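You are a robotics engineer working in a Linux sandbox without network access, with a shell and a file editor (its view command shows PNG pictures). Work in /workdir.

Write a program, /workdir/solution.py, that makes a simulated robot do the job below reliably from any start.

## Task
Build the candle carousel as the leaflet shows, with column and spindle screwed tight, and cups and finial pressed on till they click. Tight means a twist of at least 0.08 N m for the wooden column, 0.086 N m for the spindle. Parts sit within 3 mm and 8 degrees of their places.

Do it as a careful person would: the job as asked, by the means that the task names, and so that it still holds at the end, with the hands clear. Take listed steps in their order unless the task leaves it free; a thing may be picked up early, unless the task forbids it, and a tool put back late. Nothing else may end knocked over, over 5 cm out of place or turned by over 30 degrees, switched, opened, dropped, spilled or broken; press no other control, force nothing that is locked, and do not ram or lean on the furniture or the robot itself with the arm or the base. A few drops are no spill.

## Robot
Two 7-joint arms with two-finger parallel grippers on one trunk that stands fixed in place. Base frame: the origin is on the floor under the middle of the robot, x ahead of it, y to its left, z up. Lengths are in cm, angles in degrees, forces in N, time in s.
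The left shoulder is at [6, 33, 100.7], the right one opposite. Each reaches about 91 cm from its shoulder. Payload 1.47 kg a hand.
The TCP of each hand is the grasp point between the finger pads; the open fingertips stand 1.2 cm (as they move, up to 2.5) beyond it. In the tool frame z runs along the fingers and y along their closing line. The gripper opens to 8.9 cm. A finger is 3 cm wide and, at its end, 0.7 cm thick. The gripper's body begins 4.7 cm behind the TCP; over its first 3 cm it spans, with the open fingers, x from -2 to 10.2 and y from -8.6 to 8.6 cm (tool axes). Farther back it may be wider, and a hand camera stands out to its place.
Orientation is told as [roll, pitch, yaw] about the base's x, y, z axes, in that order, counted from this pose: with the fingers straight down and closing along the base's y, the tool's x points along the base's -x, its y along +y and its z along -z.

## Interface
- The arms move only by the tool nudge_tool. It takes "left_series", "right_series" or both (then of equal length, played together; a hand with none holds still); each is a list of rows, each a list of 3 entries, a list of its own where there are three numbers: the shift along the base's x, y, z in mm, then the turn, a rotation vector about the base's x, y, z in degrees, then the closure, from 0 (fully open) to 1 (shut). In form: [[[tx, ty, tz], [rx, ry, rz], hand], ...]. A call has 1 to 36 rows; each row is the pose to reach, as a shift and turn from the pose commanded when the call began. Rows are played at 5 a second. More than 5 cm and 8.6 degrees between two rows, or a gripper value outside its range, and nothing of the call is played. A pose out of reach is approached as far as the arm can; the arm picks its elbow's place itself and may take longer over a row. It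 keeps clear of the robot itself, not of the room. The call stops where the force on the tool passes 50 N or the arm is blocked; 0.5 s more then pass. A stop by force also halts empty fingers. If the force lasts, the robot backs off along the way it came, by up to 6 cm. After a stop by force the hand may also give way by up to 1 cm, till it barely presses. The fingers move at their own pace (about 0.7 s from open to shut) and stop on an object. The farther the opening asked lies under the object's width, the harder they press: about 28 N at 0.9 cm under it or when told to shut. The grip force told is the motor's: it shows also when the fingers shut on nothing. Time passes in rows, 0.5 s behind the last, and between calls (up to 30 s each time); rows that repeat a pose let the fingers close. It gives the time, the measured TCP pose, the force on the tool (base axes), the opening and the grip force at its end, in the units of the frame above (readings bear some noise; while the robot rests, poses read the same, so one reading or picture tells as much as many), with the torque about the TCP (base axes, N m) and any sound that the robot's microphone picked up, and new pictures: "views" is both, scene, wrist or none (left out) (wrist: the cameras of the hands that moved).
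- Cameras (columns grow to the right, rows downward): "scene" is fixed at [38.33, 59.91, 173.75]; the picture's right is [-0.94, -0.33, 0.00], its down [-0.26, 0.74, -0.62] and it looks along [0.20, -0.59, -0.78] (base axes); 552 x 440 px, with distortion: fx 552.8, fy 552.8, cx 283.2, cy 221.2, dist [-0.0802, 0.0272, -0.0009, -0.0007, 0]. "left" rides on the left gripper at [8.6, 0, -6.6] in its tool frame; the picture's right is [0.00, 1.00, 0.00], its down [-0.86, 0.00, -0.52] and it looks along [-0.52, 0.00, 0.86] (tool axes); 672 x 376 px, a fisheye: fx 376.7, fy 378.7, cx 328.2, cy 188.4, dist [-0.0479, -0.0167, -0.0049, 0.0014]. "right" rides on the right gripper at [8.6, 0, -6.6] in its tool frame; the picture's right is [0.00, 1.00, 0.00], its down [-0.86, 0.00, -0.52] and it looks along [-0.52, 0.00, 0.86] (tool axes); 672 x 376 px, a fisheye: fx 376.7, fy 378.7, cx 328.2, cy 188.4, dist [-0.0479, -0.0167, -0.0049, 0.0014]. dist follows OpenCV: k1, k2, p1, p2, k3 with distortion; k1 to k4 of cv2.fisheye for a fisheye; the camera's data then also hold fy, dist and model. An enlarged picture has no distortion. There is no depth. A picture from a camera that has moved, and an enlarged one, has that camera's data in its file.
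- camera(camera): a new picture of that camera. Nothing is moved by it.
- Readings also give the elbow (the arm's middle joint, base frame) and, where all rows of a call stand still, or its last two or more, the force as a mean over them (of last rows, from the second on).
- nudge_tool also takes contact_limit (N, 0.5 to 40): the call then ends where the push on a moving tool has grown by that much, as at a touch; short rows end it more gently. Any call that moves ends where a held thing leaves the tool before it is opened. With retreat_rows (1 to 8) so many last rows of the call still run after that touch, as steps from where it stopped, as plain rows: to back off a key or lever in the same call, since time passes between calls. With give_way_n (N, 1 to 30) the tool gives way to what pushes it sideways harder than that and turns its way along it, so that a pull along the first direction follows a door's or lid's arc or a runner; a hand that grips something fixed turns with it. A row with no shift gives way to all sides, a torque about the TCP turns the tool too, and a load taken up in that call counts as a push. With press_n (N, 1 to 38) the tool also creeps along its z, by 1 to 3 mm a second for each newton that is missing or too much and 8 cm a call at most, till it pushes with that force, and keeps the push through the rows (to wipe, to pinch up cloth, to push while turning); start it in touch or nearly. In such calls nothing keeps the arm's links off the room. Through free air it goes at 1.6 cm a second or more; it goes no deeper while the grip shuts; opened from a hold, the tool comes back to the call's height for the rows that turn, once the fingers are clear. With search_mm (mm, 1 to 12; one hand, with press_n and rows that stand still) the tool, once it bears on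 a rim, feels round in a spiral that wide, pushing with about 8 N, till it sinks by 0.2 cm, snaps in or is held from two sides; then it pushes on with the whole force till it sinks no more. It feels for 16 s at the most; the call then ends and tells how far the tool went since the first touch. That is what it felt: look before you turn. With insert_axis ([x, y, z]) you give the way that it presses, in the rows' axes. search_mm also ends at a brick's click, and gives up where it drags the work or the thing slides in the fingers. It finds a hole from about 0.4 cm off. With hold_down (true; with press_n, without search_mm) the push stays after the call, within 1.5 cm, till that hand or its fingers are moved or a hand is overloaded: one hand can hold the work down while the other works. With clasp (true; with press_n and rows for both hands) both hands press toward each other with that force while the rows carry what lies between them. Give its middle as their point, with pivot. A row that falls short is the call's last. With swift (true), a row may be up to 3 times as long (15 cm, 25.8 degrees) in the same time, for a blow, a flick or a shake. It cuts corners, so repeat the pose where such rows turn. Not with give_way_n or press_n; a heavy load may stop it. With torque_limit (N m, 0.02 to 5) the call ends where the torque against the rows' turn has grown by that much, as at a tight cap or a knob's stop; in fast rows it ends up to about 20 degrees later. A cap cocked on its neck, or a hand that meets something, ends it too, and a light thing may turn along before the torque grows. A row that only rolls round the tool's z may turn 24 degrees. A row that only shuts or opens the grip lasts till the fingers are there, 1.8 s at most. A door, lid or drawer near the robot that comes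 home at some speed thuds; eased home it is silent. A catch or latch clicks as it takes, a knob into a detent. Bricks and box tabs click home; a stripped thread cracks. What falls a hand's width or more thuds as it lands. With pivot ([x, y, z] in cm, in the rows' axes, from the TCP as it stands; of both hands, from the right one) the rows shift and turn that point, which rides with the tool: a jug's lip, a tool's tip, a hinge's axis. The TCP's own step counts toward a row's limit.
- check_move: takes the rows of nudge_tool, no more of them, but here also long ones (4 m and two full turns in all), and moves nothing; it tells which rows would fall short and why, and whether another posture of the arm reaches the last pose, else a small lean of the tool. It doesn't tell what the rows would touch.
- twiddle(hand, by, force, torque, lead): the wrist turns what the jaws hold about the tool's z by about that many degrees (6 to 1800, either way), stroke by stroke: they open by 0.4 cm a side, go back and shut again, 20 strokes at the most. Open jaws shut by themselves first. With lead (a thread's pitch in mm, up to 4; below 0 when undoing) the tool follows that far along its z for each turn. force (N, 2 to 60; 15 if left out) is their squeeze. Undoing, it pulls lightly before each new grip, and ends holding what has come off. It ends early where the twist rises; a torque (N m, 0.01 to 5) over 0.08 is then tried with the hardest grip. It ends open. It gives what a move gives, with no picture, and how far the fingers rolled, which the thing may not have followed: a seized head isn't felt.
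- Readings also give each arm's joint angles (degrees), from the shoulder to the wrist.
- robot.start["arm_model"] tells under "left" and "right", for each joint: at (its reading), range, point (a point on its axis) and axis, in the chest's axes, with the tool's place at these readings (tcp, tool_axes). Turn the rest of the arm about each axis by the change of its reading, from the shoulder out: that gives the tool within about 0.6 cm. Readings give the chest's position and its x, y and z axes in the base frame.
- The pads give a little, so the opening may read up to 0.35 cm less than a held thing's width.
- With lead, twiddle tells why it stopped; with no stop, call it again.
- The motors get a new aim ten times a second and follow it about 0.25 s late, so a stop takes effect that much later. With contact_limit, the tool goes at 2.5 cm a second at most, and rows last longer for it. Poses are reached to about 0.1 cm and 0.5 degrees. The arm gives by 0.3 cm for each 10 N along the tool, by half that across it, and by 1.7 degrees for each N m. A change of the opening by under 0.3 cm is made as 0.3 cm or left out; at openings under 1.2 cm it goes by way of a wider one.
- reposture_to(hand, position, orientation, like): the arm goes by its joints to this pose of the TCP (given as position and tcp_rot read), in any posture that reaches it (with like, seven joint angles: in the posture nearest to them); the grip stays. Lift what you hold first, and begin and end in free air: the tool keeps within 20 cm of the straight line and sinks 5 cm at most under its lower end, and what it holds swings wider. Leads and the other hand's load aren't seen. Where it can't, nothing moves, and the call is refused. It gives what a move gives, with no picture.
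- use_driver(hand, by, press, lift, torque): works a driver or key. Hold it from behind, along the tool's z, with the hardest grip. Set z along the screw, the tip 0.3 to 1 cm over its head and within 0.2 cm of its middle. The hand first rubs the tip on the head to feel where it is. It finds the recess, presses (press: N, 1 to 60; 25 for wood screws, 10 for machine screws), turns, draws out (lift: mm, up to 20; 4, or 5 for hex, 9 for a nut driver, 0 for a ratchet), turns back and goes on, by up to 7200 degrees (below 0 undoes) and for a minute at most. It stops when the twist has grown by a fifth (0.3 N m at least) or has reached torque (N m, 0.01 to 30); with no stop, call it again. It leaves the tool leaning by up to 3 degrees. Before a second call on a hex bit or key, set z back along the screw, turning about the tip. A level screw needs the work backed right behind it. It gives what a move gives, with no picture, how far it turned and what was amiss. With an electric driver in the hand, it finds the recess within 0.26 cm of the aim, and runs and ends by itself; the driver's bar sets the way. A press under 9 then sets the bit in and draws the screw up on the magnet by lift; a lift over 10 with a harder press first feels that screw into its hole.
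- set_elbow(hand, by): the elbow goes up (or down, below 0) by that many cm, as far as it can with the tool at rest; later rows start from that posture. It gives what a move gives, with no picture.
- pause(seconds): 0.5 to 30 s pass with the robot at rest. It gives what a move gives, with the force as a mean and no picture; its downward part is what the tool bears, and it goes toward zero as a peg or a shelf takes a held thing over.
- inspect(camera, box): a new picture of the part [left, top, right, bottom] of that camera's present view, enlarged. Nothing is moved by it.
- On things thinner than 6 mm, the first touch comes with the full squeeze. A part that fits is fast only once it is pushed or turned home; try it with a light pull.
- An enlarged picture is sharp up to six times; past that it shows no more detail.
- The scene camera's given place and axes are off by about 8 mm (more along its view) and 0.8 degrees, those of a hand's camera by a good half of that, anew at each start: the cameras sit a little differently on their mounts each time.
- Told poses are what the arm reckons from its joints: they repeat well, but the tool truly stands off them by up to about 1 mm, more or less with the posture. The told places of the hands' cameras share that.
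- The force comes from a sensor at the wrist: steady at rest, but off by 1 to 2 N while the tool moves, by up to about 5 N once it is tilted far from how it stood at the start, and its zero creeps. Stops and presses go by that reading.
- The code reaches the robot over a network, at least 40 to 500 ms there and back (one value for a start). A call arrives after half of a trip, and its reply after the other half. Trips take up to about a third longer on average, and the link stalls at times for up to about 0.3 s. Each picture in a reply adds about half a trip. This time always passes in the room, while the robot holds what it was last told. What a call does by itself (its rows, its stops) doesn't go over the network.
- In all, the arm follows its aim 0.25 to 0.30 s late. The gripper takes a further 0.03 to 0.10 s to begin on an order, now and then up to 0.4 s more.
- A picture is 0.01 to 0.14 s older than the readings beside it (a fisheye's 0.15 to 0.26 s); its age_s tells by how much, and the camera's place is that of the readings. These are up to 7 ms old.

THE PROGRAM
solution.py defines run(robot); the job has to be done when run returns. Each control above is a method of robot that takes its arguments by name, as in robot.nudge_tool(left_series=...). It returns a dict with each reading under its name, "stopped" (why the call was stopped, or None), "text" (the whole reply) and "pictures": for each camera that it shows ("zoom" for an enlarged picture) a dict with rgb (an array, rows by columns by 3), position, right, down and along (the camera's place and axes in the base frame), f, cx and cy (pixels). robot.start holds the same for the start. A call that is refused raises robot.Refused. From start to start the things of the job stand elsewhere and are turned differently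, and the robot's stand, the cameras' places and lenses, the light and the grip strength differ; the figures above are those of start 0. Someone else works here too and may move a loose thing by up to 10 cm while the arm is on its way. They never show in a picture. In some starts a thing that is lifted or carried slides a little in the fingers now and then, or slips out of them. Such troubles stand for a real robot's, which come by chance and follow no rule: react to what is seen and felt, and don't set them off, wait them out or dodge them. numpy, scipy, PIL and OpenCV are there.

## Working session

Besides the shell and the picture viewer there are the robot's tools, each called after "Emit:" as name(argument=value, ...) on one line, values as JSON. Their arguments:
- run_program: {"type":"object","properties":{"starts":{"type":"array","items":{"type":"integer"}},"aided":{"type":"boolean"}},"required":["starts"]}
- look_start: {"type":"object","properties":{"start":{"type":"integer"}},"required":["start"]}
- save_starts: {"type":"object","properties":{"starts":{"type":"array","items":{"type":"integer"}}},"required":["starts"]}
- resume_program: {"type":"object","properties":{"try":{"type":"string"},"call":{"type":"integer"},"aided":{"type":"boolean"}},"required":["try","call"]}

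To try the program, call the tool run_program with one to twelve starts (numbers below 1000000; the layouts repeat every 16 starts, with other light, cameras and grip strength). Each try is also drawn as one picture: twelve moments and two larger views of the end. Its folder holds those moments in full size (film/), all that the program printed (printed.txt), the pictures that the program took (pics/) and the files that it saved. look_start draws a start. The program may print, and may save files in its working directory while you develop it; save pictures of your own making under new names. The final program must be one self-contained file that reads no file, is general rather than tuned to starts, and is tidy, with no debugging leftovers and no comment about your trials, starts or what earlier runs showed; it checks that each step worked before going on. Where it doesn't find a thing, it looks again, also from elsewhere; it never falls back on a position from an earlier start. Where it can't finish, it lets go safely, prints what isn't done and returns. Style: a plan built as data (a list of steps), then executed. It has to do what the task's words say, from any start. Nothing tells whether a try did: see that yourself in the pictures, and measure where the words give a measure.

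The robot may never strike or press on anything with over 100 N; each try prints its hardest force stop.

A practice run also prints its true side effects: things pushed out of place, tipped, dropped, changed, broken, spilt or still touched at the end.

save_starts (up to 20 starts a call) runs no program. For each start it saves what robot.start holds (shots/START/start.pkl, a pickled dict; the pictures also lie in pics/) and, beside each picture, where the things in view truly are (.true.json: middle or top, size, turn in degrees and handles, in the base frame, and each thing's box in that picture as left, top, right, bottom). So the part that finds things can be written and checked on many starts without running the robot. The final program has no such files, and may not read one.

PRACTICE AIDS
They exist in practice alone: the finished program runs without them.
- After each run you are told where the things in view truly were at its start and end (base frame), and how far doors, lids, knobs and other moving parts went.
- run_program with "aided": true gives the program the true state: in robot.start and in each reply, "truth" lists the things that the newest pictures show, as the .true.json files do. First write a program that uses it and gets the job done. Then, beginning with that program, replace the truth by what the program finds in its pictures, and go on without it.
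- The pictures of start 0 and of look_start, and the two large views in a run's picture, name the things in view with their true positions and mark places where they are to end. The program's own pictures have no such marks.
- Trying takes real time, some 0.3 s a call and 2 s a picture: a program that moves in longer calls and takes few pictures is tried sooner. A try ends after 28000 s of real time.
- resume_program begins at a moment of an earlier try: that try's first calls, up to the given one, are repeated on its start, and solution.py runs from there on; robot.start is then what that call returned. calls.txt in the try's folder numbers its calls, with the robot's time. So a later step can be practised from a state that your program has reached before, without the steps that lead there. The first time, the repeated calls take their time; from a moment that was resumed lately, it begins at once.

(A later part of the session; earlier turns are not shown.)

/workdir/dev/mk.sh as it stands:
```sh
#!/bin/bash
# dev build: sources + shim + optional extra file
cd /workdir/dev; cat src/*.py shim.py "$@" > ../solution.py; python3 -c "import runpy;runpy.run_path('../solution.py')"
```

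```bash
cd /workdir && dev/mk.sh && nproc && free -g && df -h /workdir | tail -1
```

```text
2
               total        used        free      shared  buff/cache   available
Mem:               3           0           3           0           0           3
Swap:              0           0           0
/dev/vda        252G  2.3G   79G   3% /
```

Emit:
run_program(starts=[16,18,19,20,21,22,23,25,26,27,28,29], aided=true)

```text
start 16: the program ran to its end; ended at 1347 s after 443 calls; force stops 0; side effects: none; picture: runs/019_start16/film.png
truly, at the start (base frame, cm): carousel base middle [70.4, -8.4, 75.6], turned -88.0 degrees; slim candle middle [74.9, 12.8, 78.4], turned -93.0 degrees; wooden tree middle [60.4, 8.6, 77.2], turned -83.0 degrees; slim candle middle [75.1, 17.7, 78.4], turned -93.0 degrees; wooden tree middle [54.3, 17.0, 77.2], turned -115.0 degrees; slim candle middle [75.4, 22.7, 78.4], turned -93.0 degrees; wooden tree middle [61.5, 18.3, 77.2], turned -76.0 degrees; scalloped disc middle [82.1, -35.3, 74.4], turned -90.0 degrees; vane hub middle [74.1, -25.7, 75.7], turned -88.0 degrees; vane middle [56.6, -44.4, 76.6], turned -81.0 degrees; vane middle [62.1, -43.5, 76.6], turned -81.0 degrees; vane middle [67.5, -42.7, 76.6], turned -81.0 degrees; vane middle [54.8, -32.9, 76.6], turned 99.0 degrees; vane middle [60.3, -32.1, 76.6], turned 99.0 degrees; vane middle [65.7, -31.2, 76.6], turned 99.0 degrees; candle cup middle [69.5, 13.0, 76.6], turned -93.0 degrees
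truly, at the end (base frame, cm): carousel base middle [59.6, -3.3, 75.6], turned -67.0 degrees; slim candle middle [66.1, -0.6, 80.1], turned 160.0 degrees; wooden tree middle [54.5, -5.5, 78.4], turned -29.0 degrees; slim candle middle [54.1, 0.9, 80.1], turned -141.0 degrees; wooden tree middle [60.3, 2.2, 78.4], turned -136.0 degrees; slim candle middle [58.8, -10.3, 80.1], turned -36.0 degrees; wooden tree middle [64.1, -6.7, 78.4], turned -95.0 degrees; scalloped disc middle [59.7, -3.4, 84.5], turned -45.0 degrees; vane hub middle [59.6, -3.3, 97.6], turned -64.0 degrees; vane middle [52.3, -2.8, 97.5], turned 176.0 degrees; vane middle [55.5, -9.4, 97.5], turned -124.0 degrees; vane middle [62.8, -9.9, 97.5], turned -64.0 degrees; vane middle [56.4, 3.3, 97.5], turned 116.0 degrees; vane middle [63.8, 2.7, 97.5], turned 56.0 degrees; vane middle [66.9, -3.9, 97.5], turned -4.0 degrees; candle cup middle [66.1, -0.6, 76.4], turned 174.0 degrees

start 18: the program ran to its end; ended at 1226 s after 454 calls; force stops 0; side effects: none; picture: runs/019_start18/film.png
truly, at the start (base frame, cm): carousel base middle [68.6, -8.0, 75.6], turned -112.0 degrees; slim candle middle [73.3, 10.1, 78.4], turned -109.0 degrees; wooden tree middle [57.2, 8.2, 77.2], turned -66.0 degrees; slim candle middle [74.9, 14.9, 78.4], turned -109.0 degrees; wooden tree middle [57.8, 14.8, 77.2], turned -79.0 degrees; slim candle middle [76.5, 19.6, 78.4], turned -109.0 degrees; wooden tree middle [56.2, 21.0, 77.2], turned -61.0 degrees; scalloped disc middle [74.5, -40.2, 74.4], turned -77.0 degrees; vane hub middle [78.2, -26.4, 75.7], turned -99.0 degrees; vane middle [54.6, -40.1, 76.6], turned -96.0 degrees; vane middle [60.0, -40.7, 76.6], turned -96.0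 degrees; vane middle [65.5, -41.3, 76.6], turned -96.0 degrees; vane middle [55.8, -28.5, 76.6], turned 84.0 degrees; vane middle [61.3, -29.1, 76.6], turned 84.0 degrees; vane middle [66.8, -29.8, 76.6], turned 84.0 degrees; candle cup middle [68.2, 11.9, 76.6], turned -109.0 degrees
truly, at the end (base frame, cm): carousel base middle [59.3, -3.6, 75.6], turned -94.0 degrees; slim candle middle [66.3, -4.1, 80.1], turned 162.0 degrees; wooden tree middle [53.7, -3.3, 78.4], turned -23.0 degrees; slim candle middle [56.2, 2.6, 80.1], turned -124.0 degrees; wooden tree middle [61.8, -8.6, 78.4], turned -98.0 degrees; slim candle middle [55.4, -9.4, 80.1], turned -15.0 degrees; wooden tree middle [62.4, 1.0, 78.4], turned -79.0 degrees; scalloped disc middle [59.3, -3.6, 84.5], turned -13.0 degrees; vane hub middle [59.3, -3.6, 97.6], turned -74.0 degrees; vane middle [54.2, -8.9, 97.5], turned -134.0 degrees; vane middle [61.3, -10.7, 97.5], turned -74.0 degrees; vane middle [66.4, -5.4, 97.5], turned -14.0 degrees; vane middle [52.1, -1.8, 97.5], turned 166.0 degrees; vane middle [57.2, 3.4, 97.5], turned 106.0 degrees; vane middle [64.4, 1.6, 97.5], turned 46.0 degrees; candle cup middle [66.3, -4.1, 76.4], turned 176.0 degrees

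start 19: the program ran to its end; ended at 429 s after 233 calls; force stops 0; side effects: none; picture: runs/019_start19/film.png
truly, at the start (base frame, cm): carousel base middle [65.7, -6.6, 75.6], turned -93.0 degrees; slim candle middle [79.3, 11.1, 78.4], turned -60.0 degrees; wooden tree middle [55.1, 7.8, 77.2], turned -123.0 degrees; slim candle middle [76.8, 15.5, 78.4], turned -60.0 degrees; wooden tree middle [54.1, 14.9, 77.2], turned -80.0 degrees; slim candle middle [74.3, 19.8, 78.4], turned -60.0 degrees; wooden tree middle [55.6, 19.9, 77.2], turned -97.0 degrees; scalloped disc middle [76.4, -36.6, 74.4], turned -72.0 degrees; vane hub middle [81.5, -25.9, 75.7], turned -72.0 degrees; vane middle [57.5, -43.0, 76.6], turned -83.0 degrees; vane middle [62.9, -42.3, 76.6], turned -83.0 degrees; vane middle [68.4, -41.7, 76.6], turned -83.0 degrees; vane middle [56.1, -31.5, 76.6], turned 97.0 degrees; vane middle [61.5, -30.8, 76.6], turned 97.0 degrees; vane middle [67.0, -30.2, 76.6], turned 97.0 degrees; candle cup middle [74.6, 8.4, 76.6], turned -60.0 degrees
truly, at the end (base frame, cm): carousel base middle [61.2, -1.6, 75.6], turned -74.0 degrees; slim candle middle [79.3, 11.1, 78.4], turned -60.0 degrees; wooden tree middle [55.9, -3.2, 78.4], turned -105.0 degrees; slim candle middle [76.8, 15.5, 78.4], turned -60.0 degrees; wooden tree middle [65.3, -5.5, 78.4], turned -93.0 degrees; slim candle middle [74.3, 19.8, 78.4], turned -60.0 degrees; wooden tree middle [62.6, 3.8, 78.4], turned -170.0 degrees; scalloped disc middle [76.4, -36.6, 74.4], turned -72.0 degrees; vane hub middle [81.5, -25.9, 75.7], turned -72.0 degrees; vane middle [57.5, -43.0, 76.6], turned -83.0 degrees; vane middle [62.9, -42.3, 76.6], turned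 -83.0 degrees; vane middle [68.4, -41.7, 76.6], turned -83.0 degrees; vane middle [56.1, -31.5, 76.6], turned 97.0 degrees; vane middle [61.5, -30.8, 76.6], turned 97.0 degrees; vane middle [67.0, -30.2, 76.6], turned 97.0 degrees; candle cup middle [68.0, 0.3, 76.4], turned -62.0 degrees

start 20: the program ran to its end; ended at 1239 s after 439 calls; force stops 0; side effects: none; picture: runs/019_start20/film.png
truly, at the start (base frame, cm): carousel base middle [65.1, -9.6, 75.6], turned -90.0 degrees; slim candle middle [74.9, 11.2, 78.4], turned -86.0 degrees; wooden tree middle [62.3, 6.9, 77.2], turned -117.0 degrees; slim candle middle [74.5, 16.2, 78.4], turned -86.0 degrees; wooden tree middle [54.0, 5.9, 77.2], turned -110.0 degrees; slim candle middle [74.2, 21.1, 78.4], turned -86.0 degrees; wooden tree middle [55.3, 13.9, 77.2], turned -99.0 degrees; scalloped disc middle [78.4, -41.4, 74.4], turned -92.0 degrees; vane hub middle [74.7, -25.5, 75.7], turned -96.0 degrees; vane middle [56.1, -43.3, 76.6], turned -88.0 degrees; vane middle [61.6, -43.1, 76.6], turned -88.0 degrees; vane middle [67.1, -42.8, 76.6], turned -88.0 degrees; vane middle [55.6, -31.7, 76.6], turned 92.0 degrees; vane middle [61.1, -31.5, 76.6], turned 92.0 degrees; vane middle [66.6, -31.3, 76.6], turned 92.0 degrees; candle cup middle [69.5, 10.8, 76.6], turned -86.0 degrees
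truly, at the end (base frame, cm): carousel base middle [59.8, -2.6, 75.6], turned -69.0 degrees; slim candle middle [66.4, -0.1, 80.1], turned 155.0 degrees; wooden tree middle [64.2, -6.1, 78.4], turned -53.0 degrees; slim candle middle [54.4, 1.9, 80.1], turned -85.0 degrees; wooden tree middle [54.6, -4.5, 78.4], turned -104.0 degrees; slim candle middle [58.7, -9.4, 80.1], turned -25.0 degrees; wooden tree middle [60.8, 3.0, 78.4], turned -125.0 degrees; scalloped disc middle [59.8, -2.5, 84.5], turned -14.0 degrees; vane hub middle [59.8, -2.6, 97.6], turned -83.0 degrees; vane middle [54.0, -7.0, 97.5], turned -143.0 degrees; vane middle [60.7, -9.9, 97.5], turned -83.0 degrees; vane middle [66.6, -5.4, 97.5], turned -23.0 degrees; vane middle [53.0, 0.3, 97.5], turned 157.0 degrees; vane middle [58.9, 4.7, 97.5], turned 97.0 degrees; vane middle [65.7, 1.8, 97.5], turned 37.0 degrees; candle cup middle [66.4, -0.1, 76.4], turned -175.0 degrees

start 21: the program ran to its end; ended at 1155 s after 438 calls; force stops 0; side effects: none; picture: runs/019_start21/film.png
truly, at the start (base frame, cm): carousel base middle [68.7, -8.8, 75.6], turned -98.0 degrees; slim candle middle [74.4, 12.9, 78.4], turned -93.0 degrees; wooden tree middle [56.9, 7.2, 77.2], turned -70.0 degrees; slim candle middle [74.6, 17.9, 78.4], turned -93.0 degrees; wooden tree middle [62.5, 5.4, 77.2], turned -110.0 degrees; slim candle middle [74.9, 22.9, 78.4], turned -93.0 degrees; wooden tree middle [59.1, 13.7, 77.2], turned -63.0 degrees; scalloped disc middle [78.1, -38.1, 74.4], turned -117.0 degrees; vane hub middle [83.7, -27.2, 75.7], turned -104.0 degrees; vane middle [56.4, -39.2, 76.6], turned -86.0 degrees; vane middle [61.9, -38.8, 76.6], turned -86.0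 degrees; vane middle [67.4, -38.5, 76.6], turned -86.0 degrees; vane middle [55.6, -27.6, 76.6], turned 94.0 degrees; vane middle [61.1, -27.3, 76.6], turned 94.0 degrees; vane middle [66.6, -26.9, 76.6], turned 94.0 degrees; candle cup middle [69.0, 13.2, 76.6], turned -93.0 degrees
truly, at the end (base frame, cm): carousel base middle [60.3, -2.3, 75.6], turned -75.0 degrees; slim candle middle [67.0, -0.5, 80.1], turned 151.0 degrees; wooden tree middle [61.8, 3.1, 78.4], turned -71.0 degrees; slim candle middle [55.3, 2.7, 80.1], turned -90.0 degrees; wooden tree middle [54.9, -3.7, 78.4], turned -64.0 degrees; slim candle middle [58.5, -9.0, 80.1], turned -74.0 degrees; wooden tree middle [64.2, -6.3, 78.4], turned -79.0 degrees; scalloped disc middle [60.3, -2.3, 84.5], turned -42.0 degrees; vane hub middle [60.3, -2.2, 97.6], turned -74.0 degrees; vane middle [55.2, -7.6, 97.5], turned -134.0 degrees; vane middle [62.3, -9.3, 97.5], turned -74.0 degrees; vane middle [67.4, -4.0, 97.5], turned -14.0 degrees; vane middle [53.1, -0.5, 97.5], turned 166.0 degrees; vane middle [58.2, 4.8, 97.5], turned 106.0 degrees; vane middle [65.3, 3.1, 97.5], turned 46.0 degrees; candle cup middle [67.1, -0.5, 76.4], turned 179.0 degrees

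start 22: the program ran to its end; ended at 1144 s after 436 calls; force stops 0; side effects: none; picture: runs/019_start22/film.png
truly, at the start (base frame, cm): carousel base middle [73.6, -8.4, 75.6], turned -89.0 degrees; slim candle middle [75.8, 13.8, 78.4], turned -77.0 degrees; wooden tree middle [54.9, 2.7, 77.2], turned -71.0 degrees; slim candle middle [74.7, 18.7, 78.4], turned -77.0 degrees; wooden tree middle [61.5, 7.7, 77.2], turned -91.0 degrees; slim candle middle [73.6, 23.6, 78.4], turned -77.0 degrees; wooden tree middle [59.7, 17.7, 77.2], turned -93.0 degrees; scalloped disc middle [77.9, -37.6, 74.4], turned -79.0 degrees; vane hub middle [78.2, -25.5, 75.7], turned -78.0 degrees; vane middle [55.5, -41.8, 76.6], turned -91.0 degrees; vane middle [61.0, -41.9, 76.6], turned -91.0 degrees; vane middle [66.5, -42.0, 76.6], turned -91.0 degrees; vane middle [55.7, -30.2, 76.6], turned 89.0 degrees; vane middle [61.2, -30.3, 76.6], turned 89.0 degrees; vane middle [66.7, -30.4, 76.6], turned 89.0 degrees; candle cup middle [70.5, 12.7, 76.6], turned -77.0 degrees
truly, at the end (base frame, cm): carousel base middle [60.0, -2.6, 75.6], turned -63.0 degrees; slim candle middle [66.2, 0.5, 80.1], turned 178.0 degrees; wooden tree middle [60.3, 2.9, 78.4], turned -58.0 degrees; slim candle middle [54.2, 1.2, 80.1], turned -62.0 degrees; wooden tree middle [55.0, -5.2, 78.4], turned -92.0 degrees; slim candle middle [59.7, -9.6, 80.1], turned -31.0 degrees; wooden tree middle [64.7, -5.7, 78.4], turned -112.0 degrees; scalloped disc middle [60.0, -2.6, 84.5], turned -11.0 degrees; vane hub middle [60.0, -2.6, 97.6], turned -56.0 degrees; vane middle [52.7, -3.1, 97.5], turned -176.0 degrees; vane middle [56.7, -9.2, 97.5], turned -116.0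 degrees; vane middle [64.1, -8.7, 97.5], turned -56.0 degrees; vane middle [55.9, 3.5, 97.5], turned 124.0 degrees; vane middle [63.2, 4.0, 97.5], turned 64.0 degrees; vane middle [67.3, -2.1, 97.5], turned 4.0 degrees; candle cup middle [66.2, 0.6, 76.4], turned 177.0 degrees

start 23: the program ran to its end; ended at 393 s after 168 calls; force stops 0; side effects: none; picture: runs/019_start23/film.png
truly, at the start (base frame, cm): carousel base middle [65.4, -9.2, 75.6], turned -102.0 degrees; slim candle middle [74.3, 7.3, 78.4], turned -84.0 degrees; wooden tree middle [60.7, 8.4, 77.2], turned -54.0 degrees; slim candle middle [73.8, 12.3, 78.4], turned -84.0 degrees; wooden tree middle [53.1, 11.4, 77.2], turned -85.0 degrees; slim candle middle [73.3, 17.2, 78.4], turned -84.0 degrees; wooden tree middle [57.5, 19.9, 77.2], turned -84.0 degrees; scalloped disc middle [80.1, -40.2, 74.4], turned -100.0 degrees; vane hub middle [82.9, -27.7, 75.7], turned -99.0 degrees; vane middle [57.2, -43.0, 76.6], turned -82.0 degrees; vane middle [62.7, -42.3, 76.6], turned -82.0 degrees; vane middle [68.1, -41.6, 76.6], turned -82.0 degrees; vane middle [55.7, -31.5, 76.6], turned 98.0 degrees; vane middle [61.1, -30.8, 76.6], turned 98.0 degrees; vane middle [66.6, -30.1, 76.6], turned 98.0 degrees; candle cup middle [68.9, 6.8, 76.6], turned -84.0 degrees
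truly, at the end (base frame, cm): carousel base middle [59.8, -4.8, 75.6], turned -78.0 degrees; slim candle middle [74.3, 7.3, 78.4], turned -84.0 degrees; wooden tree middle [63.5, -9.0, 78.4], turned -22.0 degrees; slim candle middle [73.8, 12.3, 78.4], turned -84.0 degrees; wooden tree middle [54.3, -5.9, 78.4], turned -90.0 degrees; slim candle middle [73.3, 17.2, 78.4], turned -84.0 degrees; wooden tree middle [61.6, 0.5, 78.4], turned -103.0 degrees; scalloped disc middle [80.1, -40.2, 74.4], turned -100.0 degrees; vane hub middle [82.9, -27.7, 75.7], turned -99.0 degrees; vane middle [57.2, -43.0, 76.6], turned -82.0 degrees; vane middle [62.7, -42.3, 76.6], turned -82.0 degrees; vane middle [68.1, -41.6, 76.6], turned -82.0 degrees; vane middle [55.7, -31.5, 76.6], turned 98.0 degrees; vane middle [61.1, -30.8, 76.6], turned 98.0 degrees; vane middle [66.6, -30.1, 76.6], turned 98.0 degrees; candle cup middle [66.6, -3.4, 76.4], turned 175.0 degrees

start 25: the program ran to its end; ended at 1256 s after 466 calls; force stops 0; side effects: none; picture: runs/019_start25/film.png
truly, at the start (base frame, cm): carousel base middle [72.6, -9.2, 75.6], turned -95.0 degrees; slim candle middle [80.0, 10.8, 78.4], turned -75.0 degrees; wooden tree middle [53.5, -1.6, 77.2], turned -104.0 degrees; slim candle middle [78.6, 15.6, 78.4], turned -75.0 degrees; wooden tree middle [62.6, 5.3, 77.2], turned -66.0 degrees; slim candle middle [77.3, 20.5, 78.4], turned -75.0 degrees; wooden tree middle [60.5, 14.9, 77.2], turned -105.0 degrees; scalloped disc middle [76.5, -38.2, 74.4], turned -100.0 degrees; vane hub middle [77.1, -25.8, 75.7], turned -83.0 degrees; vane middle [54.2, -41.0, 76.6], turned -93.0 degrees; vane middle [59.7, -41.3, 76.6], turned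 -93.0 degrees; vane middle [65.2, -41.6, 76.6], turned -93.0 degrees; vane middle [54.9, -29.4, 76.6], turned 87.0 degrees; vane middle [60.4, -29.7, 76.6], turned 87.0 degrees; vane middle [65.9, -30.0, 76.6], turned 87.0 degrees; candle cup middle [74.8, 9.4, 76.6], turned -75.0 degrees
truly, at the end (base frame, cm): carousel base middle [59.8, -2.3, 75.6], turned -75.0 degrees; slim candle middle [66.5, -0.5, 80.1], turned -164.0 degrees; wooden tree middle [61.2, 3.1, 78.4], turned -105.0 degrees; slim candle middle [54.9, 2.6, 80.1], turned -74.0 degrees; wooden tree middle [54.4, -3.7, 78.4], turned -36.0 degrees; slim candle middle [58.0, -9.0, 80.1], turned -15.0 degrees; wooden tree middle [63.8, -6.2, 78.4], turned -134.0 degrees; scalloped disc middle [59.8, -2.3, 84.5], turned -14.0 degrees; vane hub middle [59.8, -2.3, 97.6], turned -53.0 degrees; vane middle [52.5, -3.2, 97.5], turned -173.0 degrees; vane middle [56.9, -9.1, 97.5], turned -113.0 degrees; vane middle [64.2, -8.2, 97.5], turned -53.0 degrees; vane middle [55.4, 3.6, 97.5], turned 127.0 degrees; vane middle [62.7, 4.5, 97.5], turned 67.0 degrees; vane middle [67.1, -1.4, 97.5], turned 7.0 degrees; candle cup middle [66.6, -0.4, 76.4], turned -90.0 degrees

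start 26: the program ran to its end; ended at 1231 s after 433 calls; force stops 0; side effects: none; picture: runs/019_start26/film.png
truly, at the start (base frame, cm): carousel base middle [65.8, -8.1, 75.6], turned -112.0 degrees; slim candle middle [73.9, 9.2, 78.4], turned -108.0 degrees; wooden tree middle [58.1, 8.2, 77.2], turned -74.0 degrees; slim candle middle [75.4, 14.0, 78.4], turned -108.0 degrees; wooden tree middle [58.2, 13.9, 77.2], turned -89.0 degrees; slim candle middle [76.9, 18.8, 78.4], turned -108.0 degrees; wooden tree middle [54.9, 20.6, 77.2], turned -72.0 degrees; scalloped disc middle [78.0, -38.1, 74.4], turned -52.0 degrees; vane hub middle [76.9, -27.2, 75.7], turned -74.0 degrees; vane middle [56.9, -41.1, 76.6], turned -88.0 degrees; vane middle [62.4, -40.9, 76.6], turned -88.0 degrees; vane middle [67.9, -40.8, 76.6], turned -88.0 degrees; vane middle [56.6, -29.5, 76.6], turned 92.0 degrees; vane middle [62.1, -29.3, 76.6], turned 92.0 degrees; vane middle [67.6, -29.2, 76.6], turned 92.0 degrees; candle cup middle [68.7, 10.8, 76.6], turned -108.0 degrees
truly, at the end (base frame, cm): carousel base middle [60.1, -2.4, 75.6], turned -91.0 degrees; slim candle middle [67.1, -2.5, 80.1], turned 166.0 degrees; wooden tree middle [62.9, -7.3, 78.4], turned -30.0 degrees; slim candle middle [56.7, 3.7, 80.1], turned 179.0 degrees; wooden tree middle [54.5, -2.4, 78.4], turned -61.0 degrees; slim candle middle [56.6, -8.4, 80.1], turned -89.0 degrees; wooden tree middle [62.9, 2.4, 78.4], turned -88.0 degrees; scalloped disc middle [60.2, -2.4, 84.5], turned 18.0 degrees; vane hub middle [60.1, -2.4, 97.6], turned -46.0 degrees; vane middle [53.0, -4.2, 97.5], turned -166.0 degrees; vane middle [58.1, -9.5, 97.5], turned -106.0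 degrees; vane middle [65.2, -7.7, 97.5], turned -46.0 degrees; vane middle [55.0, 2.9, 97.5], turned 134.0 degrees; vane middle [62.1, 4.7, 97.5], turned 74.0 degrees; vane middle [67.2, -0.6, 97.5], turned 14.0 degrees; candle cup middle [67.1, -2.5, 76.4], turned 177.0 degrees

start 27: the program ran to its end; ended at 1274 s after 458 calls; force stops 0; side effects: none; picture: runs/019_start27/film.png
truly, at the start (base frame, cm): carousel base middle [65.8, -8.1, 75.6], turned -98.0 degrees; slim candle middle [77.4, 8.7, 78.4], turned -75.0 degrees; wooden tree middle [54.4, 7.1, 77.2], turned -87.0 degrees; slim candle middle [76.1, 13.5, 78.4], turned -75.0 degrees; wooden tree middle [54.6, 16.5, 77.2], turned -77.0 degrees; slim candle middle [74.8, 18.4, 78.4], turned -75.0 degrees; wooden tree middle [60.2, 16.5, 77.2], turned -100.0 degrees; scalloped disc middle [79.1, -41.6, 74.4], turned -94.0 degrees; vane hub middle [77.0, -25.6, 75.7], turned -75.0 degrees; vane middle [57.6, -42.8, 76.6], turned -80.0 degrees; vane middle [63.0, -41.9, 76.6], turned -80.0 degrees; vane middle [68.4, -41.0, 76.6], turned -80.0 degrees; vane middle [55.6, -31.4, 76.6], turned 100.0 degrees; vane middle [61.0, -30.5, 76.6], turned 100.0 degrees; vane middle [66.5, -29.5, 76.6], turned 100.0 degrees; candle cup middle [72.1, 7.3, 76.6], turned -75.0 degrees
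truly, at the end (base frame, cm): carousel base middle [59.7, -3.9, 75.6], turned -81.0 degrees; slim candle middle [66.6, -2.9, 80.1], turned -171.0 degrees; wooden tree middle [54.2, -4.8, 78.4], turned -64.0 degrees; slim candle middle [55.3, 1.5, 80.1], turned -66.0 degrees; wooden tree middle [61.7, 1.3, 78.4], turned -98.0 degrees; slim candle middle [57.1, -10.4, 80.1], turned 116.0 degrees; wooden tree middle [63.2, -8.3, 78.4], turned -122.0 degrees; scalloped disc middle [59.7, -3.9, 84.5], turned -12.0 degrees; vane hub middle [59.7, -4.0, 97.6], turned -45.0 degrees; vane middle [52.6, -5.8, 97.5], turned -165.0 degrees; vane middle [57.8, -11.0, 97.5], turned -105.0 degrees; vane middle [64.9, -9.2, 97.5], turned -45.0 degrees; vane middle [54.5, 1.2, 97.5], turned 135.0 degrees; vane middle [61.6, 3.1, 97.5], turned 75.0 degrees; vane middle [66.8, -2.0, 97.5], turned 15.0 degrees; candle cup middle [66.6, -2.9, 76.4], turned -97.0 degrees

start 28: the program ran to its end; ended at 1217 s after 427 calls; force stops 0; side effects: none; picture: runs/019_start28/film.png
truly, at the start (base frame, cm): carousel base middle [70.2, -8.3, 75.6], turned -71.0 degrees; slim candle middle [73.0, 10.5, 78.4], turned -107.0 degrees; wooden tree middle [60.0, 8.7, 77.2], turned -89.0 degrees; slim candle middle [74.4, 15.3, 78.4], turned -107.0 degrees; wooden tree middle [61.6, 14.0, 77.2], turned -99.0 degrees; slim candle middle [75.8, 20.1, 78.4], turned -107.0 degrees; wooden tree middle [58.2, 24.7, 77.2], turned -79.0 degrees; scalloped disc middle [76.4, -39.7, 74.4], turned -110.0 degrees; vane hub middle [76.6, -26.8, 75.7], turned -80.0 degrees; vane middle [53.8, -41.9, 76.6], turned -91.0 degrees; vane middle [59.3, -42.0, 76.6], turned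 -91.0 degrees; vane middle [64.8, -42.1, 76.6], turned -91.0 degrees; vane middle [54.0, -30.3, 76.6], turned 89.0 degrees; vane middle [59.5, -30.4, 76.6], turned 89.0 degrees; vane middle [65.0, -30.5, 76.6], turned 89.0 degrees; candle cup middle [67.8, 12.1, 76.6], turned -107.0 degrees
truly, at the end (base frame, cm): carousel base middle [61.0, -2.7, 75.6], turned -66.0 degrees; slim candle middle [67.4, 0.2, 80.1], turned 146.0 degrees; wooden tree middle [55.9, -5.0, 78.4], turned -47.0 degrees; slim candle middle [55.4, 1.5, 80.1], turned -95.0 degrees; wooden tree middle [65.5, -6.0, 78.4], turned -121.0 degrees; slim candle middle [60.3, -9.6, 80.1], turned -37.0 degrees; wooden tree middle [61.6, 2.9, 78.4], turned -101.0 degrees; scalloped disc middle [61.0, -2.6, 84.5], turned -44.0 degrees; vane hub middle [61.0, -2.7, 97.6], turned -68.0 degrees; vane middle [53.7, -1.7, 97.5], turned 172.0 degrees; vane middle [56.5, -8.5, 97.5], turned -128.0 degrees; vane middle [63.8, -9.5, 97.5], turned -68.0 degrees; vane middle [58.2, 4.1, 97.5], turned 112.0 degrees; vane middle [65.5, 3.2, 97.5], turned 52.0 degrees; vane middle [68.3, -3.7, 97.5], turned -8.0 degrees; candle cup middle [67.4, 0.2, 76.4], turned -173.0 degrees

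start 29: the program ran to its end; ended at 1186 s after 444 calls; force stops 0; side effects: none; picture: runs/019_start29/film.png
truly, at the start (base frame, cm): carousel base middle [71.0, -9.5, 75.6], turned -90.0 degrees; slim candle middle [72.1, 9.3, 78.4], turned -92.0 degrees; wooden tree middle [54.7, -4.6, 77.2], turned -70.0 degrees; slim candle middle [72.4, 14.3, 78.4], turned -92.0 degrees; wooden tree middle [58.7, 7.4, 77.2], turned -93.0 degrees; slim candle middle [72.6, 19.3, 78.4], turned -92.0 degrees; wooden tree middle [60.9, 13.7, 77.2], turned -98.0 degrees; scalloped disc middle [78.7, -36.7, 74.4], turned -93.0 degrees; vane hub middle [78.0, -26.4, 75.7], turned -85.0 degrees; vane middle [55.2, -42.1, 76.6], turned -90.0 degrees; vane middle [60.7, -42.1, 76.6], turned -90.0 degrees; vane middle [66.2, -42.0, 76.6], turned -90.0 degrees; vane middle [55.2, -30.5, 76.6], turned 90.0 degrees; vane middle [60.7, -30.5, 76.6], turned 90.0 degrees; vane middle [66.2, -30.4, 76.6], turned 90.0 degrees; candle cup middle [66.8, 9.5, 76.6], turned -92.0 degrees
truly, at the end (base frame, cm): carousel base middle [59.9, -4.0, 75.6], turned -71.0 degrees; slim candle middle [66.5, -1.7, 80.1], turned 171.0 degrees; wooden tree middle [64.1, -7.7, 78.4], turned -96.0 degrees; slim candle middle [54.5, 0.6, 80.1], turned -84.0 degrees; wooden tree middle [60.9, 1.5, 78.4], turned -88.0 degrees; slim candle middle [58.6, -10.9, 80.1], turned -24.0 degrees; wooden tree middle [54.6, -5.9, 78.4], turned -123.0 degrees; scalloped disc middle [59.9, -4.1, 84.5], turned -106.0 degrees; vane hub middle [59.8, -4.0, 97.6], turned -54.0 degrees; vane middle [52.5, -4.7, 97.5], turned -175.0 degrees; vane middle [56.8, -10.7, 97.5], turned -114.0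 degrees; vane middle [64.1, -10.0, 97.5], turned -54.0 degrees; vane middle [55.6, 2.0, 97.5], turned 126.0 degrees; vane middle [62.9, 2.7, 97.5], turned 66.0 degrees; vane middle [67.2, -3.3, 97.5], turned 5.0 degrees; candle cup middle [66.5, -1.7, 76.4], turned 170.0 degrees
```

```bash
cd /workdir && ./sm '019_start19' '019_start23' | cut -c1-900; for s in 16 18 20 21 22 25 26 27 28 29; do echo "## $s"; ./sm 019_start$s | grep -E 'the |Not done|fe |up |OOR|LEFT' | cut -c1-400; done
```

```text
##### 019_start19
0 arms to their places #0:
1 find the base #2:
2 right camera #6:
3 find the right side's parts #14:
4 left camera #20:
5 find the left side's parts #30:
6 base within reach #34: 4.79 (15,0) base within reach: the base is not where it was 4.79 (15,0)
7 tree 1 #53: 4.65 (45,0) lo 0.57 lo 0.02 ck [0.03 -0.02 -0.01] 0.1 0.89
8 tree 2 #70: 4.75 (300,0) lo 0.09 ck [-0.01 -0.02 -0.02] 0.2 0.9
9 tree 3 #85: 4.6 (345,5) lo 0.53 lo 0.53 up 0.5 fe -0.09 ck [-0.11 0.07 -0.12] 0.4 0.92
10 base to the work site #104:
11 cup 1 #104: 3.4 (45,10) lo 0.91 lo 0.85 up 0.89 fe 0.49 pressed 34 ck [-0.07 0.26 0.47] 2.9 0.97 cup 1: the cup does not sit right 4.8 (45,0) <snap> pressed 28 ck [-0.1 0.29 -0.01] 1.2 0.95
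12 cup 2 #152: 4.05 (315,10) lo 1.02 lo 0.97 up 0.96 fe 0.53 pressed 34 ck [0.43 0.28 0.55] 4.5 0.96 cup 2: the cup does not sit right 4.8 (315,0) <snap> pressed 21 ck [0.43 0.26 0.05] 1.1 0.93 cup 2: the cup does not sit right 4.8 (315,0) pressed 7 ck [0.49 0.28 0.05] 1.0 0.92 cup 2: the cup does not sit right 4.8 (315,0) pressed 7 ck [0.48 0.28 0.05] 1.0 0.94 cup 2: the cup does not sit right 4.8 (315,0) pressed 7 ck [0.51 0.29 0.06] 0.8 0.94 cup 2: the cup does not sit right Not done: cup 2,cup 3,column,disc,spindle,candle 1,candle 2,candle 3,hub,vane 1,vane 2,vane 3,vane 4,vane 5,vane 6,finial,hands clear
== end real 478 cpu 16 pics 54
##### 019_start23
0 arms to their places #0:
1 find the base #2:
2 right camera #6:
3 find the right side's parts #14:
4 left camera #18:
5 find the left side's parts #28:
6 base within reach #32: 4.79 (30,0)
7 tree 1 #45: 4.8 (345,0) lo 0.53 lo 0.02 ck [0.01 0.04 -0.09] 0.4 0.94
8 tree 2 #62: 4.8 (330,0) lo 0.09 ck [0.03 -0.05 0.04] 0.1 0.91
9 tree 3 #77: 4.49 (285,5) lo -0.01 ck [-0.05 0.06 -0.11] 0.1 0.93
10 base to the work site #92:
11 cup 1 #92: 4.05 (150,10) lo 0.93 lo 0.72 up 0.76 fe 0.57 <snap> pressed 21 ck [-0.08 0.33 0.04] 0.5 0.95
12 cup 2 #118: 3.85 (315,10) LEFT cup 2: the cup has slipped out of the left hand cup 2: not found: cup cup 2: not found: cup cup 2: not found: cup cup 2: not found: cup Not done: cup 2,cup 3,column,disc,spindle,candle 1,candle 2,candle 3,hub,vane 1,vane 2,vane 3,vane 4,vane 5,vane 6,finial,hands clear
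== end real 405 cpu 14 pics 55
## 16
1 find the base #2:
3 find the right side's parts #14:
5 find the left side's parts #28:
10 base to the work site #92:
11 cup 1 #92: 4.14 (150,10) lo 0.93 lo 0.86 up 0.85 fe 0.54 pressed 34 ck [-0.06 0.26 0.47] 3.3 0.96 cup 1: the cup does not sit right 4.8 (150,0) <snap> pressed 25 ck [-0.08 0.3 0.01] 0.8 0.97
12 cup 2 #139: 3.8 (75,0) lo 1.04 lo 0.95 up 0.99 fe 0.59 <snap> pressed 17 ck [-0.26 0. -0.05] 0.9 0.92
13 cup 3 #162: 3.62 (150,0) lo 1.02 lo 0.87 up 0.87 fe 0.52 <snap> pressed 17 ck [0.01 0.01 0.02] 0.6 0.98
15 disc #203: 4.17 (345,15) lo 1.65 lo 1.6 up 1.62 fe -0.13 ck [0.01 0.07 -0.15] 0.1 0.91
17 candle 1 #246: 4.15 (75,5) lo 1.28 lo 1.24 up 1.28 fe -0.01 ck [-0.02 -0.01 0.01] 0.6 0.95
18 candle 2 #265: 4.55 (75,5) lo 1.33 lo 1.31 up 1.34 fe -0.05 ck [-0.01 -0.01 -0.04] 0.1 0.9
19 candle 3 #283: 4.22 (90,5) lo 1.21 lo 1.24 up 1.26 fe -0.02 ck [0.02 -0.01 -0.02] 0.2 0.92
24 vane 4 #366: 2.47 (180,0) lo 1.38 lo 1.37 up 1.18 fe 0.09 ck [0.14 0.04 0.21] 3.3 0.87
## 18
1 find the base #2:
3 find the right side's parts #14:
5 find the left side's parts #28:
9 tree 3 #77: 4.6 (345,5) lo 0.64 lo 0.61 up 0.6 fe -0.03 ck [-0.14 -0.01 -0.12] 0.5 0.92
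10 base to the work site #95:
11 cup 1 #95: 4.23 (150,10) lo 0.96 lo 0.78 up 0.81 fe 0.57 <snap> pressed 17 ck [-0.05 0.15 0.14] 0.6 0.94
12 cup 2 #120: 3.8 (90,0) lo 0.95 lo 0.78 up 0.79 fe 0.63 <snap> pressed 21 ck [0.15 0.12 0.06] 1.2 0.95
13 cup 3 #144: 3.69 (150,0) lo 0.79 lo 0.74 up 0.79 fe 0.38 <snap> pressed 17 ck [-0.31 0.18 -0.12] 0.6 0.92
15 disc #185: 4.77 (315,0) lo 1.7 lo 1.69 up 1.7 fe -0.11 ck [0.05 0. -0.12] 0.6 0.91
18 candle 2 #243: 4.6 (90,5) lo 1.27 lo 1.27 up 1.33 fe -0.07 ck [0.02 0.01 -0.1] 0.4 0.85
21 vane 1 #294: 4.29 (0,5) lo 0.92 lo 0.94 up 0.94 fe 0.05 ck [-0.04 0.14 0.08] 3.1 0.99
23 vane 3 #329: 2.5 (180,0) lo 1.04 lo 0.96 up 1.0 fe 0.2 ck [0.05 -0.09 0.16] 3.3 0.85
27 finial #394: 4.8 (345,0) finial: the finial did not come between the fingers 4.8 (345,0) lo 0.66 lo 0.66 up 0.66 fe -0.12 pressed 34 ck [0.18 0. -0.04] 0.6 0.89 finial: the finial is not fast yet 4.8 (345,0) <snap> pressed 17 ck [0.11 0.01 -0.07] 1.1 0.85
## 20
1 find the base #2:
3 find the right side's parts #14:
5 find the left side's parts #28:
7 tree 1 #45: 4.8 (345,0) lo 0.68 lo 0.58 up 0.62 fe 0.04 ck [0.04 0.05 -0.09] 0.4 0.9
8 tree 2 #64: 4.79 (315,0) lo 0.66 lo 0.68 up 0.67 fe 0.05 ck [0.02 -0.02 -0.02] 0.3 0.91
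9 tree 3 #82: 4.32 (255,5) lo 0.65 lo 0.65 up 0.64 fe 0.05 ck [0.04 0.07 -0.03] 0.1 0.92
10 base to the work site #100: 4.8 (0,0)
11 cup 1 #114: 4.09 (150,10) lo 0.94 lo 0.84 up 0.85 fe 0.52 <snap> pressed 21 ck [-0.06 0.12 0.03] 0.4 0.96
12 cup 2 #141: 3.81 (315,10) lo 0.96 lo 0.88 up 0.91 fe 0.6 <snap> pressed 31 ck [0.11 0.08 0.11] 1.3 0.94
13 cup 3 #169: 3.57 (150,0) lo 0.78 lo 0.73 up 0.7 <snap> pressed 17 ck [-0.06 0.1 0.01] 1.2 0.93
15 disc #209: 4.33 (315,10) lo 1.69 lo 1.68 up 1.7 fe -0.11 ck [0.02 -0.03 -0.08] 0.7 0.91
17 candle 1 #248: 3.9 (75,5) lo 1.19 lo 1.19 up 1.24 fe -0.06 ck [-0.04 -0.01 -0.06] 0.1 0.94
18 candle 2 #266: 4.58 (75,5) lo 1.21 lo 1.22 up 1.17 fe -0.06 ck [-0.04 0. 0.03] 0.5 0.92
## 21
1 find the base #2:
3 find the right side's parts #14:
5 find the left side's parts #28:
8 tree 2 #62: 4.63 (270,0) lo 0.58 lo 0.58 up 0.58 fe -0.02 ck [0.01 0.02 -0.07] 0.2 0.87
10 base to the work site #95: 4.8 (15,0)
11 cup 1 #109: 4.14 (150,10) lo 0.9 lo 0.81 up 0.83 fe 0.54 <snap> pressed 17 ck [-0.07 0.4 0.02] 0.7 0.94
12 cup 2 #134: 3.8 (75,0) lo 0.92 lo 0.91 up 0.92 fe 0.48 <snap> pressed 17 ck [-0.1 -0.02 0.05] 1.0 0.95
13 cup 3 #157: 3.62 (150,0) lo 0.93 lo 0.86 up 0.89 fe 0.54 <snap> pressed 21 ck [0.04 0.08 0.03] 1.9 0.96
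15 disc #199: 4.33 (315,10) lo 1.74 lo 1.73 up 1.7 fe -0.17 ck [0.02 0.08 -0.12] 0.8 0.94
18 candle 2 #258: 4.59 (75,5) lo 1.26 lo 1.25 up 1.21 fe -0.16 ck [0.02 -0. -0.05] 0.3 0.92
19 candle 3 #276: 4.26 (90,10) lo 1.24 lo 1.23 up 1.27 fe -0.06 ck [0.04 -0.01 -0.1] 0.3 0.95
23 vane 3 #344: 2.58 (180,0) lo 1.04 lo 1.03 up 0.99 fe 0.1 ck [0.07 -0.1 0.21] 3.2 0.92
24 vane 4 #362: 2.6 (180,0) lo 0.91 lo 0.92 up 0.98 fe 0.08 ck [0.16 -0.02 0.26] 2.2 0.92
## 22
1 find the base #2:
3 find the right side's parts #14:
5 find the left side's parts #28:
7 tree 1 #45: 4.79 (315,0) lo 0.62 lo 0.61 up 0.63 fe 0.0 ck [0.04 -0.01 0.01] 0.6 0.87
8 tree 2 #65: 4.8 (330,0) lo 0.61 lo 0.61 up 0.6 fe -0.04 ck [-0.04 -0.04 -0.04] 0.5 0.86
10 base to the work site #98: 4.8 (0,0)
11 cup 1 #112: 4.02 (150,10) lo 1.02 lo 0.91 up 0.83 fe 0.38 <snap> pressed 17 ck [-0.05 0.33 0.04] 0.6 0.95
12 cup 2 #138: 3.89 (315,10) lo 1.0 lo 0.87 up 0.86 fe 0.53 <snap> pressed 17 ck [-0.4 -0.19 0.06] 1.4 0.93
13 cup 3 #162: 3.51 (150,0) lo 0.91 lo 0.75 up 0.78 fe 0.4 <snap> pressed 21 ck [0.22 -0.05 0.06] 0.7 0.93
15 disc #204: 4.35 (315,10) lo 1.65 lo 1.64 up 1.62 fe -0.2 ck [0.1 0.01 -0.11] 0.5 0.96
17 candle 1 #243: 4.02 (60,10) lo 1.18 lo 1.15 up 1.23 fe -0.17 ck [0.03 0.02 -0.08] 0.6 0.94
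18 candle 2 #261: 4.55 (60,5) lo 1.23 lo 1.24 up 1.23 fe -0.07 ck [0.06 0.01 0.06] 0.3 0.91
27 finial #406: 4.13 (315,15) lo 0.65 lo 0.64 up 0.69 fe 0.02 <snap> pressed 21 ck [0.07 -0.02 -0.05] 0.8 0.88
## 25
1 find the base #2:
3 find the right side's parts #14:
5 find the left side's parts #28:
7 tree 1 #45: 4.8 (330,0) lo 0.62 lo 0.58 up 0.6 fe 0.03 ck [0.02 0.04 -0.06] 0.5 0.92
8 tree 2 #66: 4.7 (285,0) lo 0.72 lo 0.69 up 0.69 fe 0.03 ck [-0.05 0.1 0.03] 0.2 0.88
10 base to the work site #100: 4.8 (15,0)
11 cup 1 #114: 3.4 (60,10) lo 0.98 lo 0.93 up 0.93 fe 0.52 <snap> pressed 21 ck [-0.05 0.27 0.14] 0.4 0.94
12 cup 2 #141: 3.71 (60,0) lo 1.09 lo 0.96 up 1.03 fe 0.87 cup 2: the cup did not go in lo 1.0 lo 0.98 up 0.99 fe 0.7 <snap> pressed 17 ck [0.22 0.09 0.1] 0.7 0.91
13 cup 3 #175: 3.48 (150,0) lo 0.82 lo 0.82 up 0.85 fe 0.25 <snap> pressed 28 ck [-0.33 0.28 -0.] 0.7 0.94
15 disc #221: 4.49 (315,5) lo 1.7 lo 1.69 up 1.69 fe -0.13 ck [0.07 -0.02 -0.08] 0.5 0.92
18 candle 2 #280: 4.18 (60,15) lo 1.23 lo 1.22 up 1.25 fe -0.07 ck [0.01 -0.05 -0.01] 0.3 0.92
21 vane 1 #332: 4.24 (0,5) lo 0.85 lo 0.84 up 0.86 fe -0.04 ck [-0.05 -0.06 0.04] 3.7 0.96
22 vane 2 #350: 2.43 (0,5) lo 0.84 lo 0.75 up 0.78 fe -0.02 ck [-0. -0.06 0.05] 3.8 0.99
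24 vane 4 #385: 2.63 (180,0) lo 1.19 lo 1.19 up 1.19 fe 0.25 ck [0.22 0.04 0.35] 4.1 0.95
25 vane 5 #404: 2.6 (180,0) lo 1.15 lo 1.15 up 1.22 fe 0.35 ck [0.09 0.12 0.21] 2.8 0.89
27 finial #437: 4.58 (330,5) lo 0.72 lo 0.72 up 0.72 fe -0.05 <snap> pressed 17 ck [-0.01 -0.01 0.02] 0.3 0.76
## 26
1 find the base #2:
3 find the right side's parts #14:
5 find the left side's parts #30:
7 tree 1 #47: 4.8 (345,0) lo 0.66 lo 0.61 up 0.6 fe -0.03 ck [-0. -0. -0.08] 0.4 0.91
9 tree 3 #81: 4.49 (285,5) lo 0.59 lo 0.59 up 0.6 fe -0.02 ck [-0.11 0. -0.13] 0.4 0.93
10 base to the work site #99:
11 cup 1 #99: 4.23 (150,10) lo 1.03 lo 0.94 up 0.96 fe 0.6 <snap> pressed 25 ck [-0.06 0.39 0.14] 0.7 0.93
12 cup 2 #126: 3.8 (90,0) lo 1.13 lo 1.13 up 1.14 fe 0.55 <snap> pressed 17 ck [-0.23 -0.06 -0.01] 0.9 0.96
13 cup 3 #149: 3.68 (150,0) lo 0.95 lo 0.78 up 0.79 fe 0.52 <snap> pressed 21 ck [-0.14 0.11 -0.05] 0.7 0.95
14 column #175: 4.8 (105,0) lo 1.0 lo 0.97 up 1.0 fe 0.27 tw1030 ck [0.01 -0.01 0.05] 0.4 0.84
18 candle 2 #253: 4.32 (90,5) lo 1.28 lo 1.27 up 1.21 fe -0.09 ck [0. -0.01 -0.09] 0.6 0.94
19 candle 3 #271: 4.32 (90,10) lo 1.3 lo 1.29 up 1.21 fe -0.14 ck [0.11 -0.01 -0.05] 0.5 0.89
23 vane 3 #339: 2.42 (180,0) lo 1.1 lo 1.09 up 1.19 fe 0.31 ck [0.09 -0.11 0.21] 3.2 0.9
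27 finial #403: 4.4 (345,10) lo 0.68 lo 0.68 up 0.68 fe -0.03 <snap> pressed 21 ck [0.09 0.01 -0.06] 0.9 0.89
## 27
1 find the base #2:
3 find the right side's parts #14:
5 find the left side's parts #30:
7 tree 1 #47: 4.8 (345,0) lo 0.64 lo 0.64 up 0.63 fe 0.02 ck [-0.02 0.03 -0.12] 0.6 0.9
9 tree 3 #81: 4.6 (345,5) lo 0.55 lo 0.54 up 0.54 fe -0.07 ck [-0.11 0.03 -0.13] 0.3 0.92
10 base to the work site #99:
11 cup 1 #99: 3.6 (60,5) lo 0.94 lo 0.89 up 0.92 fe 0.5 <snap> pressed 17 ck [0.06 0.23 -0.07] 0.9 0.96
12 cup 2 #123: 3.93 (315,10) lo 0.96 lo 0.89 up 0.93 fe 0.48 <snap> pressed 17 ck [0.03 0.03 0.09] 0.7 0.91
13 cup 3 #147: 3.47 (150,0) lo 0.89 lo 0.75 up 0.75 fe 0.51 <snap> pressed 17 ck [-0.46 0.27 -0.21] 0.8 0.95 cup 3: the cup does not sit right 4.8 (150,0) pressed 7 ck [-0.38 0.31 -0.23] 0.8 0.95 cup 3: the cup does not sit right 4.8 (150,0) pressed 7 ck [-0.33 0.28 -0.21] 0.8 0.95
15 disc #211: 4.12 (315,10) lo 1.66 lo 1.68 up 1.63 fe -0.18 ck [0.04 -0.05 -0.09] 0.5 0.95
17 candle 1 #254: 3.72 (60,15) lo 1.26 lo 1.31 up 1.31 fe 0.02 ck [0. 0.02 0.01] 0.1 0.91
18 candle 2 #272: 4.37 (60,10) lo 1.24 lo 1.25 up 1.25 fe -0.04 ck [-0.01 0.02 -0.01] 0.6 0.93
19 candle 3 #290: 3.98 (180,-5) lo 1.29 lo 1.31 up 1.28 fe 0.0 ck [0.05 -0.03 0.07] 0.6 0.9
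21 vane 1 #326: 4.16 (0,5) lo 0.83 lo 0.77 up 0.81 fe -0.03 ck [-0.07 -0.04 0.] 4.0 0.96
24 vane 4 #376: 2.52 (180,0) lo 0.99 lo 1.0 up 0.96 fe 0.07 ck [0.21 0.04 0.32] 3.7 0.93
25 vane 5 #395: 2.46 (180,0) lo 1.33 lo 1.32 up 1.43 fe 0.38 ck [0.11 0.14 0.27] 2.9 0.96
26 vane 6 #413: 2.52 (0,0) lo 0.97 lo 0.95 up 0.89 fe 0.06 ck [-0.02 -0.03 0.13] 2.7 0.92
## 28
1 find the base #2:
3 find the right side's parts #14:
5 find the left side's parts #28:
8 tree 2 #62: 4.69 (285,0) lo 0.59 lo 0.59 up 0.62 fe 0.17 ck [0.01 0.15 0.03] 0.5 0.83
9 tree 3 #81: 4.6 (345,5) lo 0.62 lo 0.62 up 0.65 fe -0.1 ck [-0. 0.02 -0.19] 0.4 0.88
10 base to the work site #99:
11 cup 1 #99: 4.23 (150,10) lo 0.91 lo 0.77 up 0.79 fe 0.45 <snap> pressed 28 LEFT ck [-0.06 0.23 0.05] 0.8 0.92
12 cup 2 #127: 3.8 (90,0) lo 0.9 lo 0.8 up 0.82 fe 0.49 <snap> pressed 17 ck [-0.02 0.02 0.05] 1.1 0.94
13 cup 3 #150: 3.69 (150,0) lo 0.86 lo 0.84 up 0.87 fe 0.5 <snap> pressed 21 ck [0.32 -0.08 0.01] 0.4 0.95
15 disc #193: 4.56 (315,5) lo 1.71 lo 1.7 up 1.71 fe -0.12 ck [0.06 -0. -0.12] 0.5 0.9
18 candle 2 #251: 4.57 (90,5) lo 1.26 lo 1.27 up 1.29 fe -0.17 ck [0.03 -0.12 -0.06] 1.0 0.88
19 candle 3 #269: 4.12 (90,10) lo 1.09 lo 1.09 up 1.14 fe -0.19 ck [-0.01 0. -0.12] 0.3 0.9
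24 vane 4 #351: 2.56 (180,0) lo 1.38 lo 1.38 up 1.34 fe 0.31 ck [0.2 0.07 0.3] 4.0 0.88
## 29
1 find the base #2:
3 find the right side's parts #14:
5 find the left side's parts #30:
9 tree 3 #81: 3.97 (345,20) lo 0.51 lo 0.49 up 0.53 fe -0.08 ck [0.19 0.16 0.1] 0.5 0.89
10 base to the work site #100: 4.8 (0,0)
11 cup 1 #115: 4.11 (150,10) lo 0.9 lo 0.85 up 0.83 fe 0.5 <snap> pressed 21 ck [-0.05 0.13 0.01] 0.6 0.94
12 cup 2 #142: 3.8 (75,0) lo 0.94 lo 0.7 <snap> pressed 17 ck [0.05 0.05 0.06] 1.1 0.95
13 cup 3 #163: 3.59 (150,0) lo 0.82 lo 0.82 up 0.8 fe 0.3 <snap> pressed 17 ck [-0.29 0.26 -0.04] 0.9 0.93
17 candle 1 #245: 4.26 (75,5) lo 1.32 lo 1.33 up 1.3 fe -0.02 ck [-0.01 0.07 -0.09] 0.8 0.92
18 candle 2 #263: 4.57 (75,5) lo 1.19 lo 1.16 up 1.09 fe -0.26 ck [0.02 -0.15 -0.05] 0.9 0.93
19 candle 3 #281: 4.24 (75,5) lo 1.14 lo 1.18 up 1.17 fe -0.13 ck [0.01 0.06 -0.09] 0.5 0.92
21 vane 1 #317: 4.21 (0,5) lo 0.94 lo 0.93 up 0.91 fe 0.0 ck [-0.05 0.02 0.04] 2.9 0.96
23 vane 3 #350: 2.33 (180,0) lo 1.22 lo 1.21 up 1.26 fe 0.33 ck [0.1 -0.1 0.2] 2.9 0.9
27 finial #414: 4.35 (315,10) lo 0.65 lo 0.65 up 0.65 fe -0.01 <snap> pressed 21 ck [0.03 -0.04 -0.01] 0.9 0.89
```

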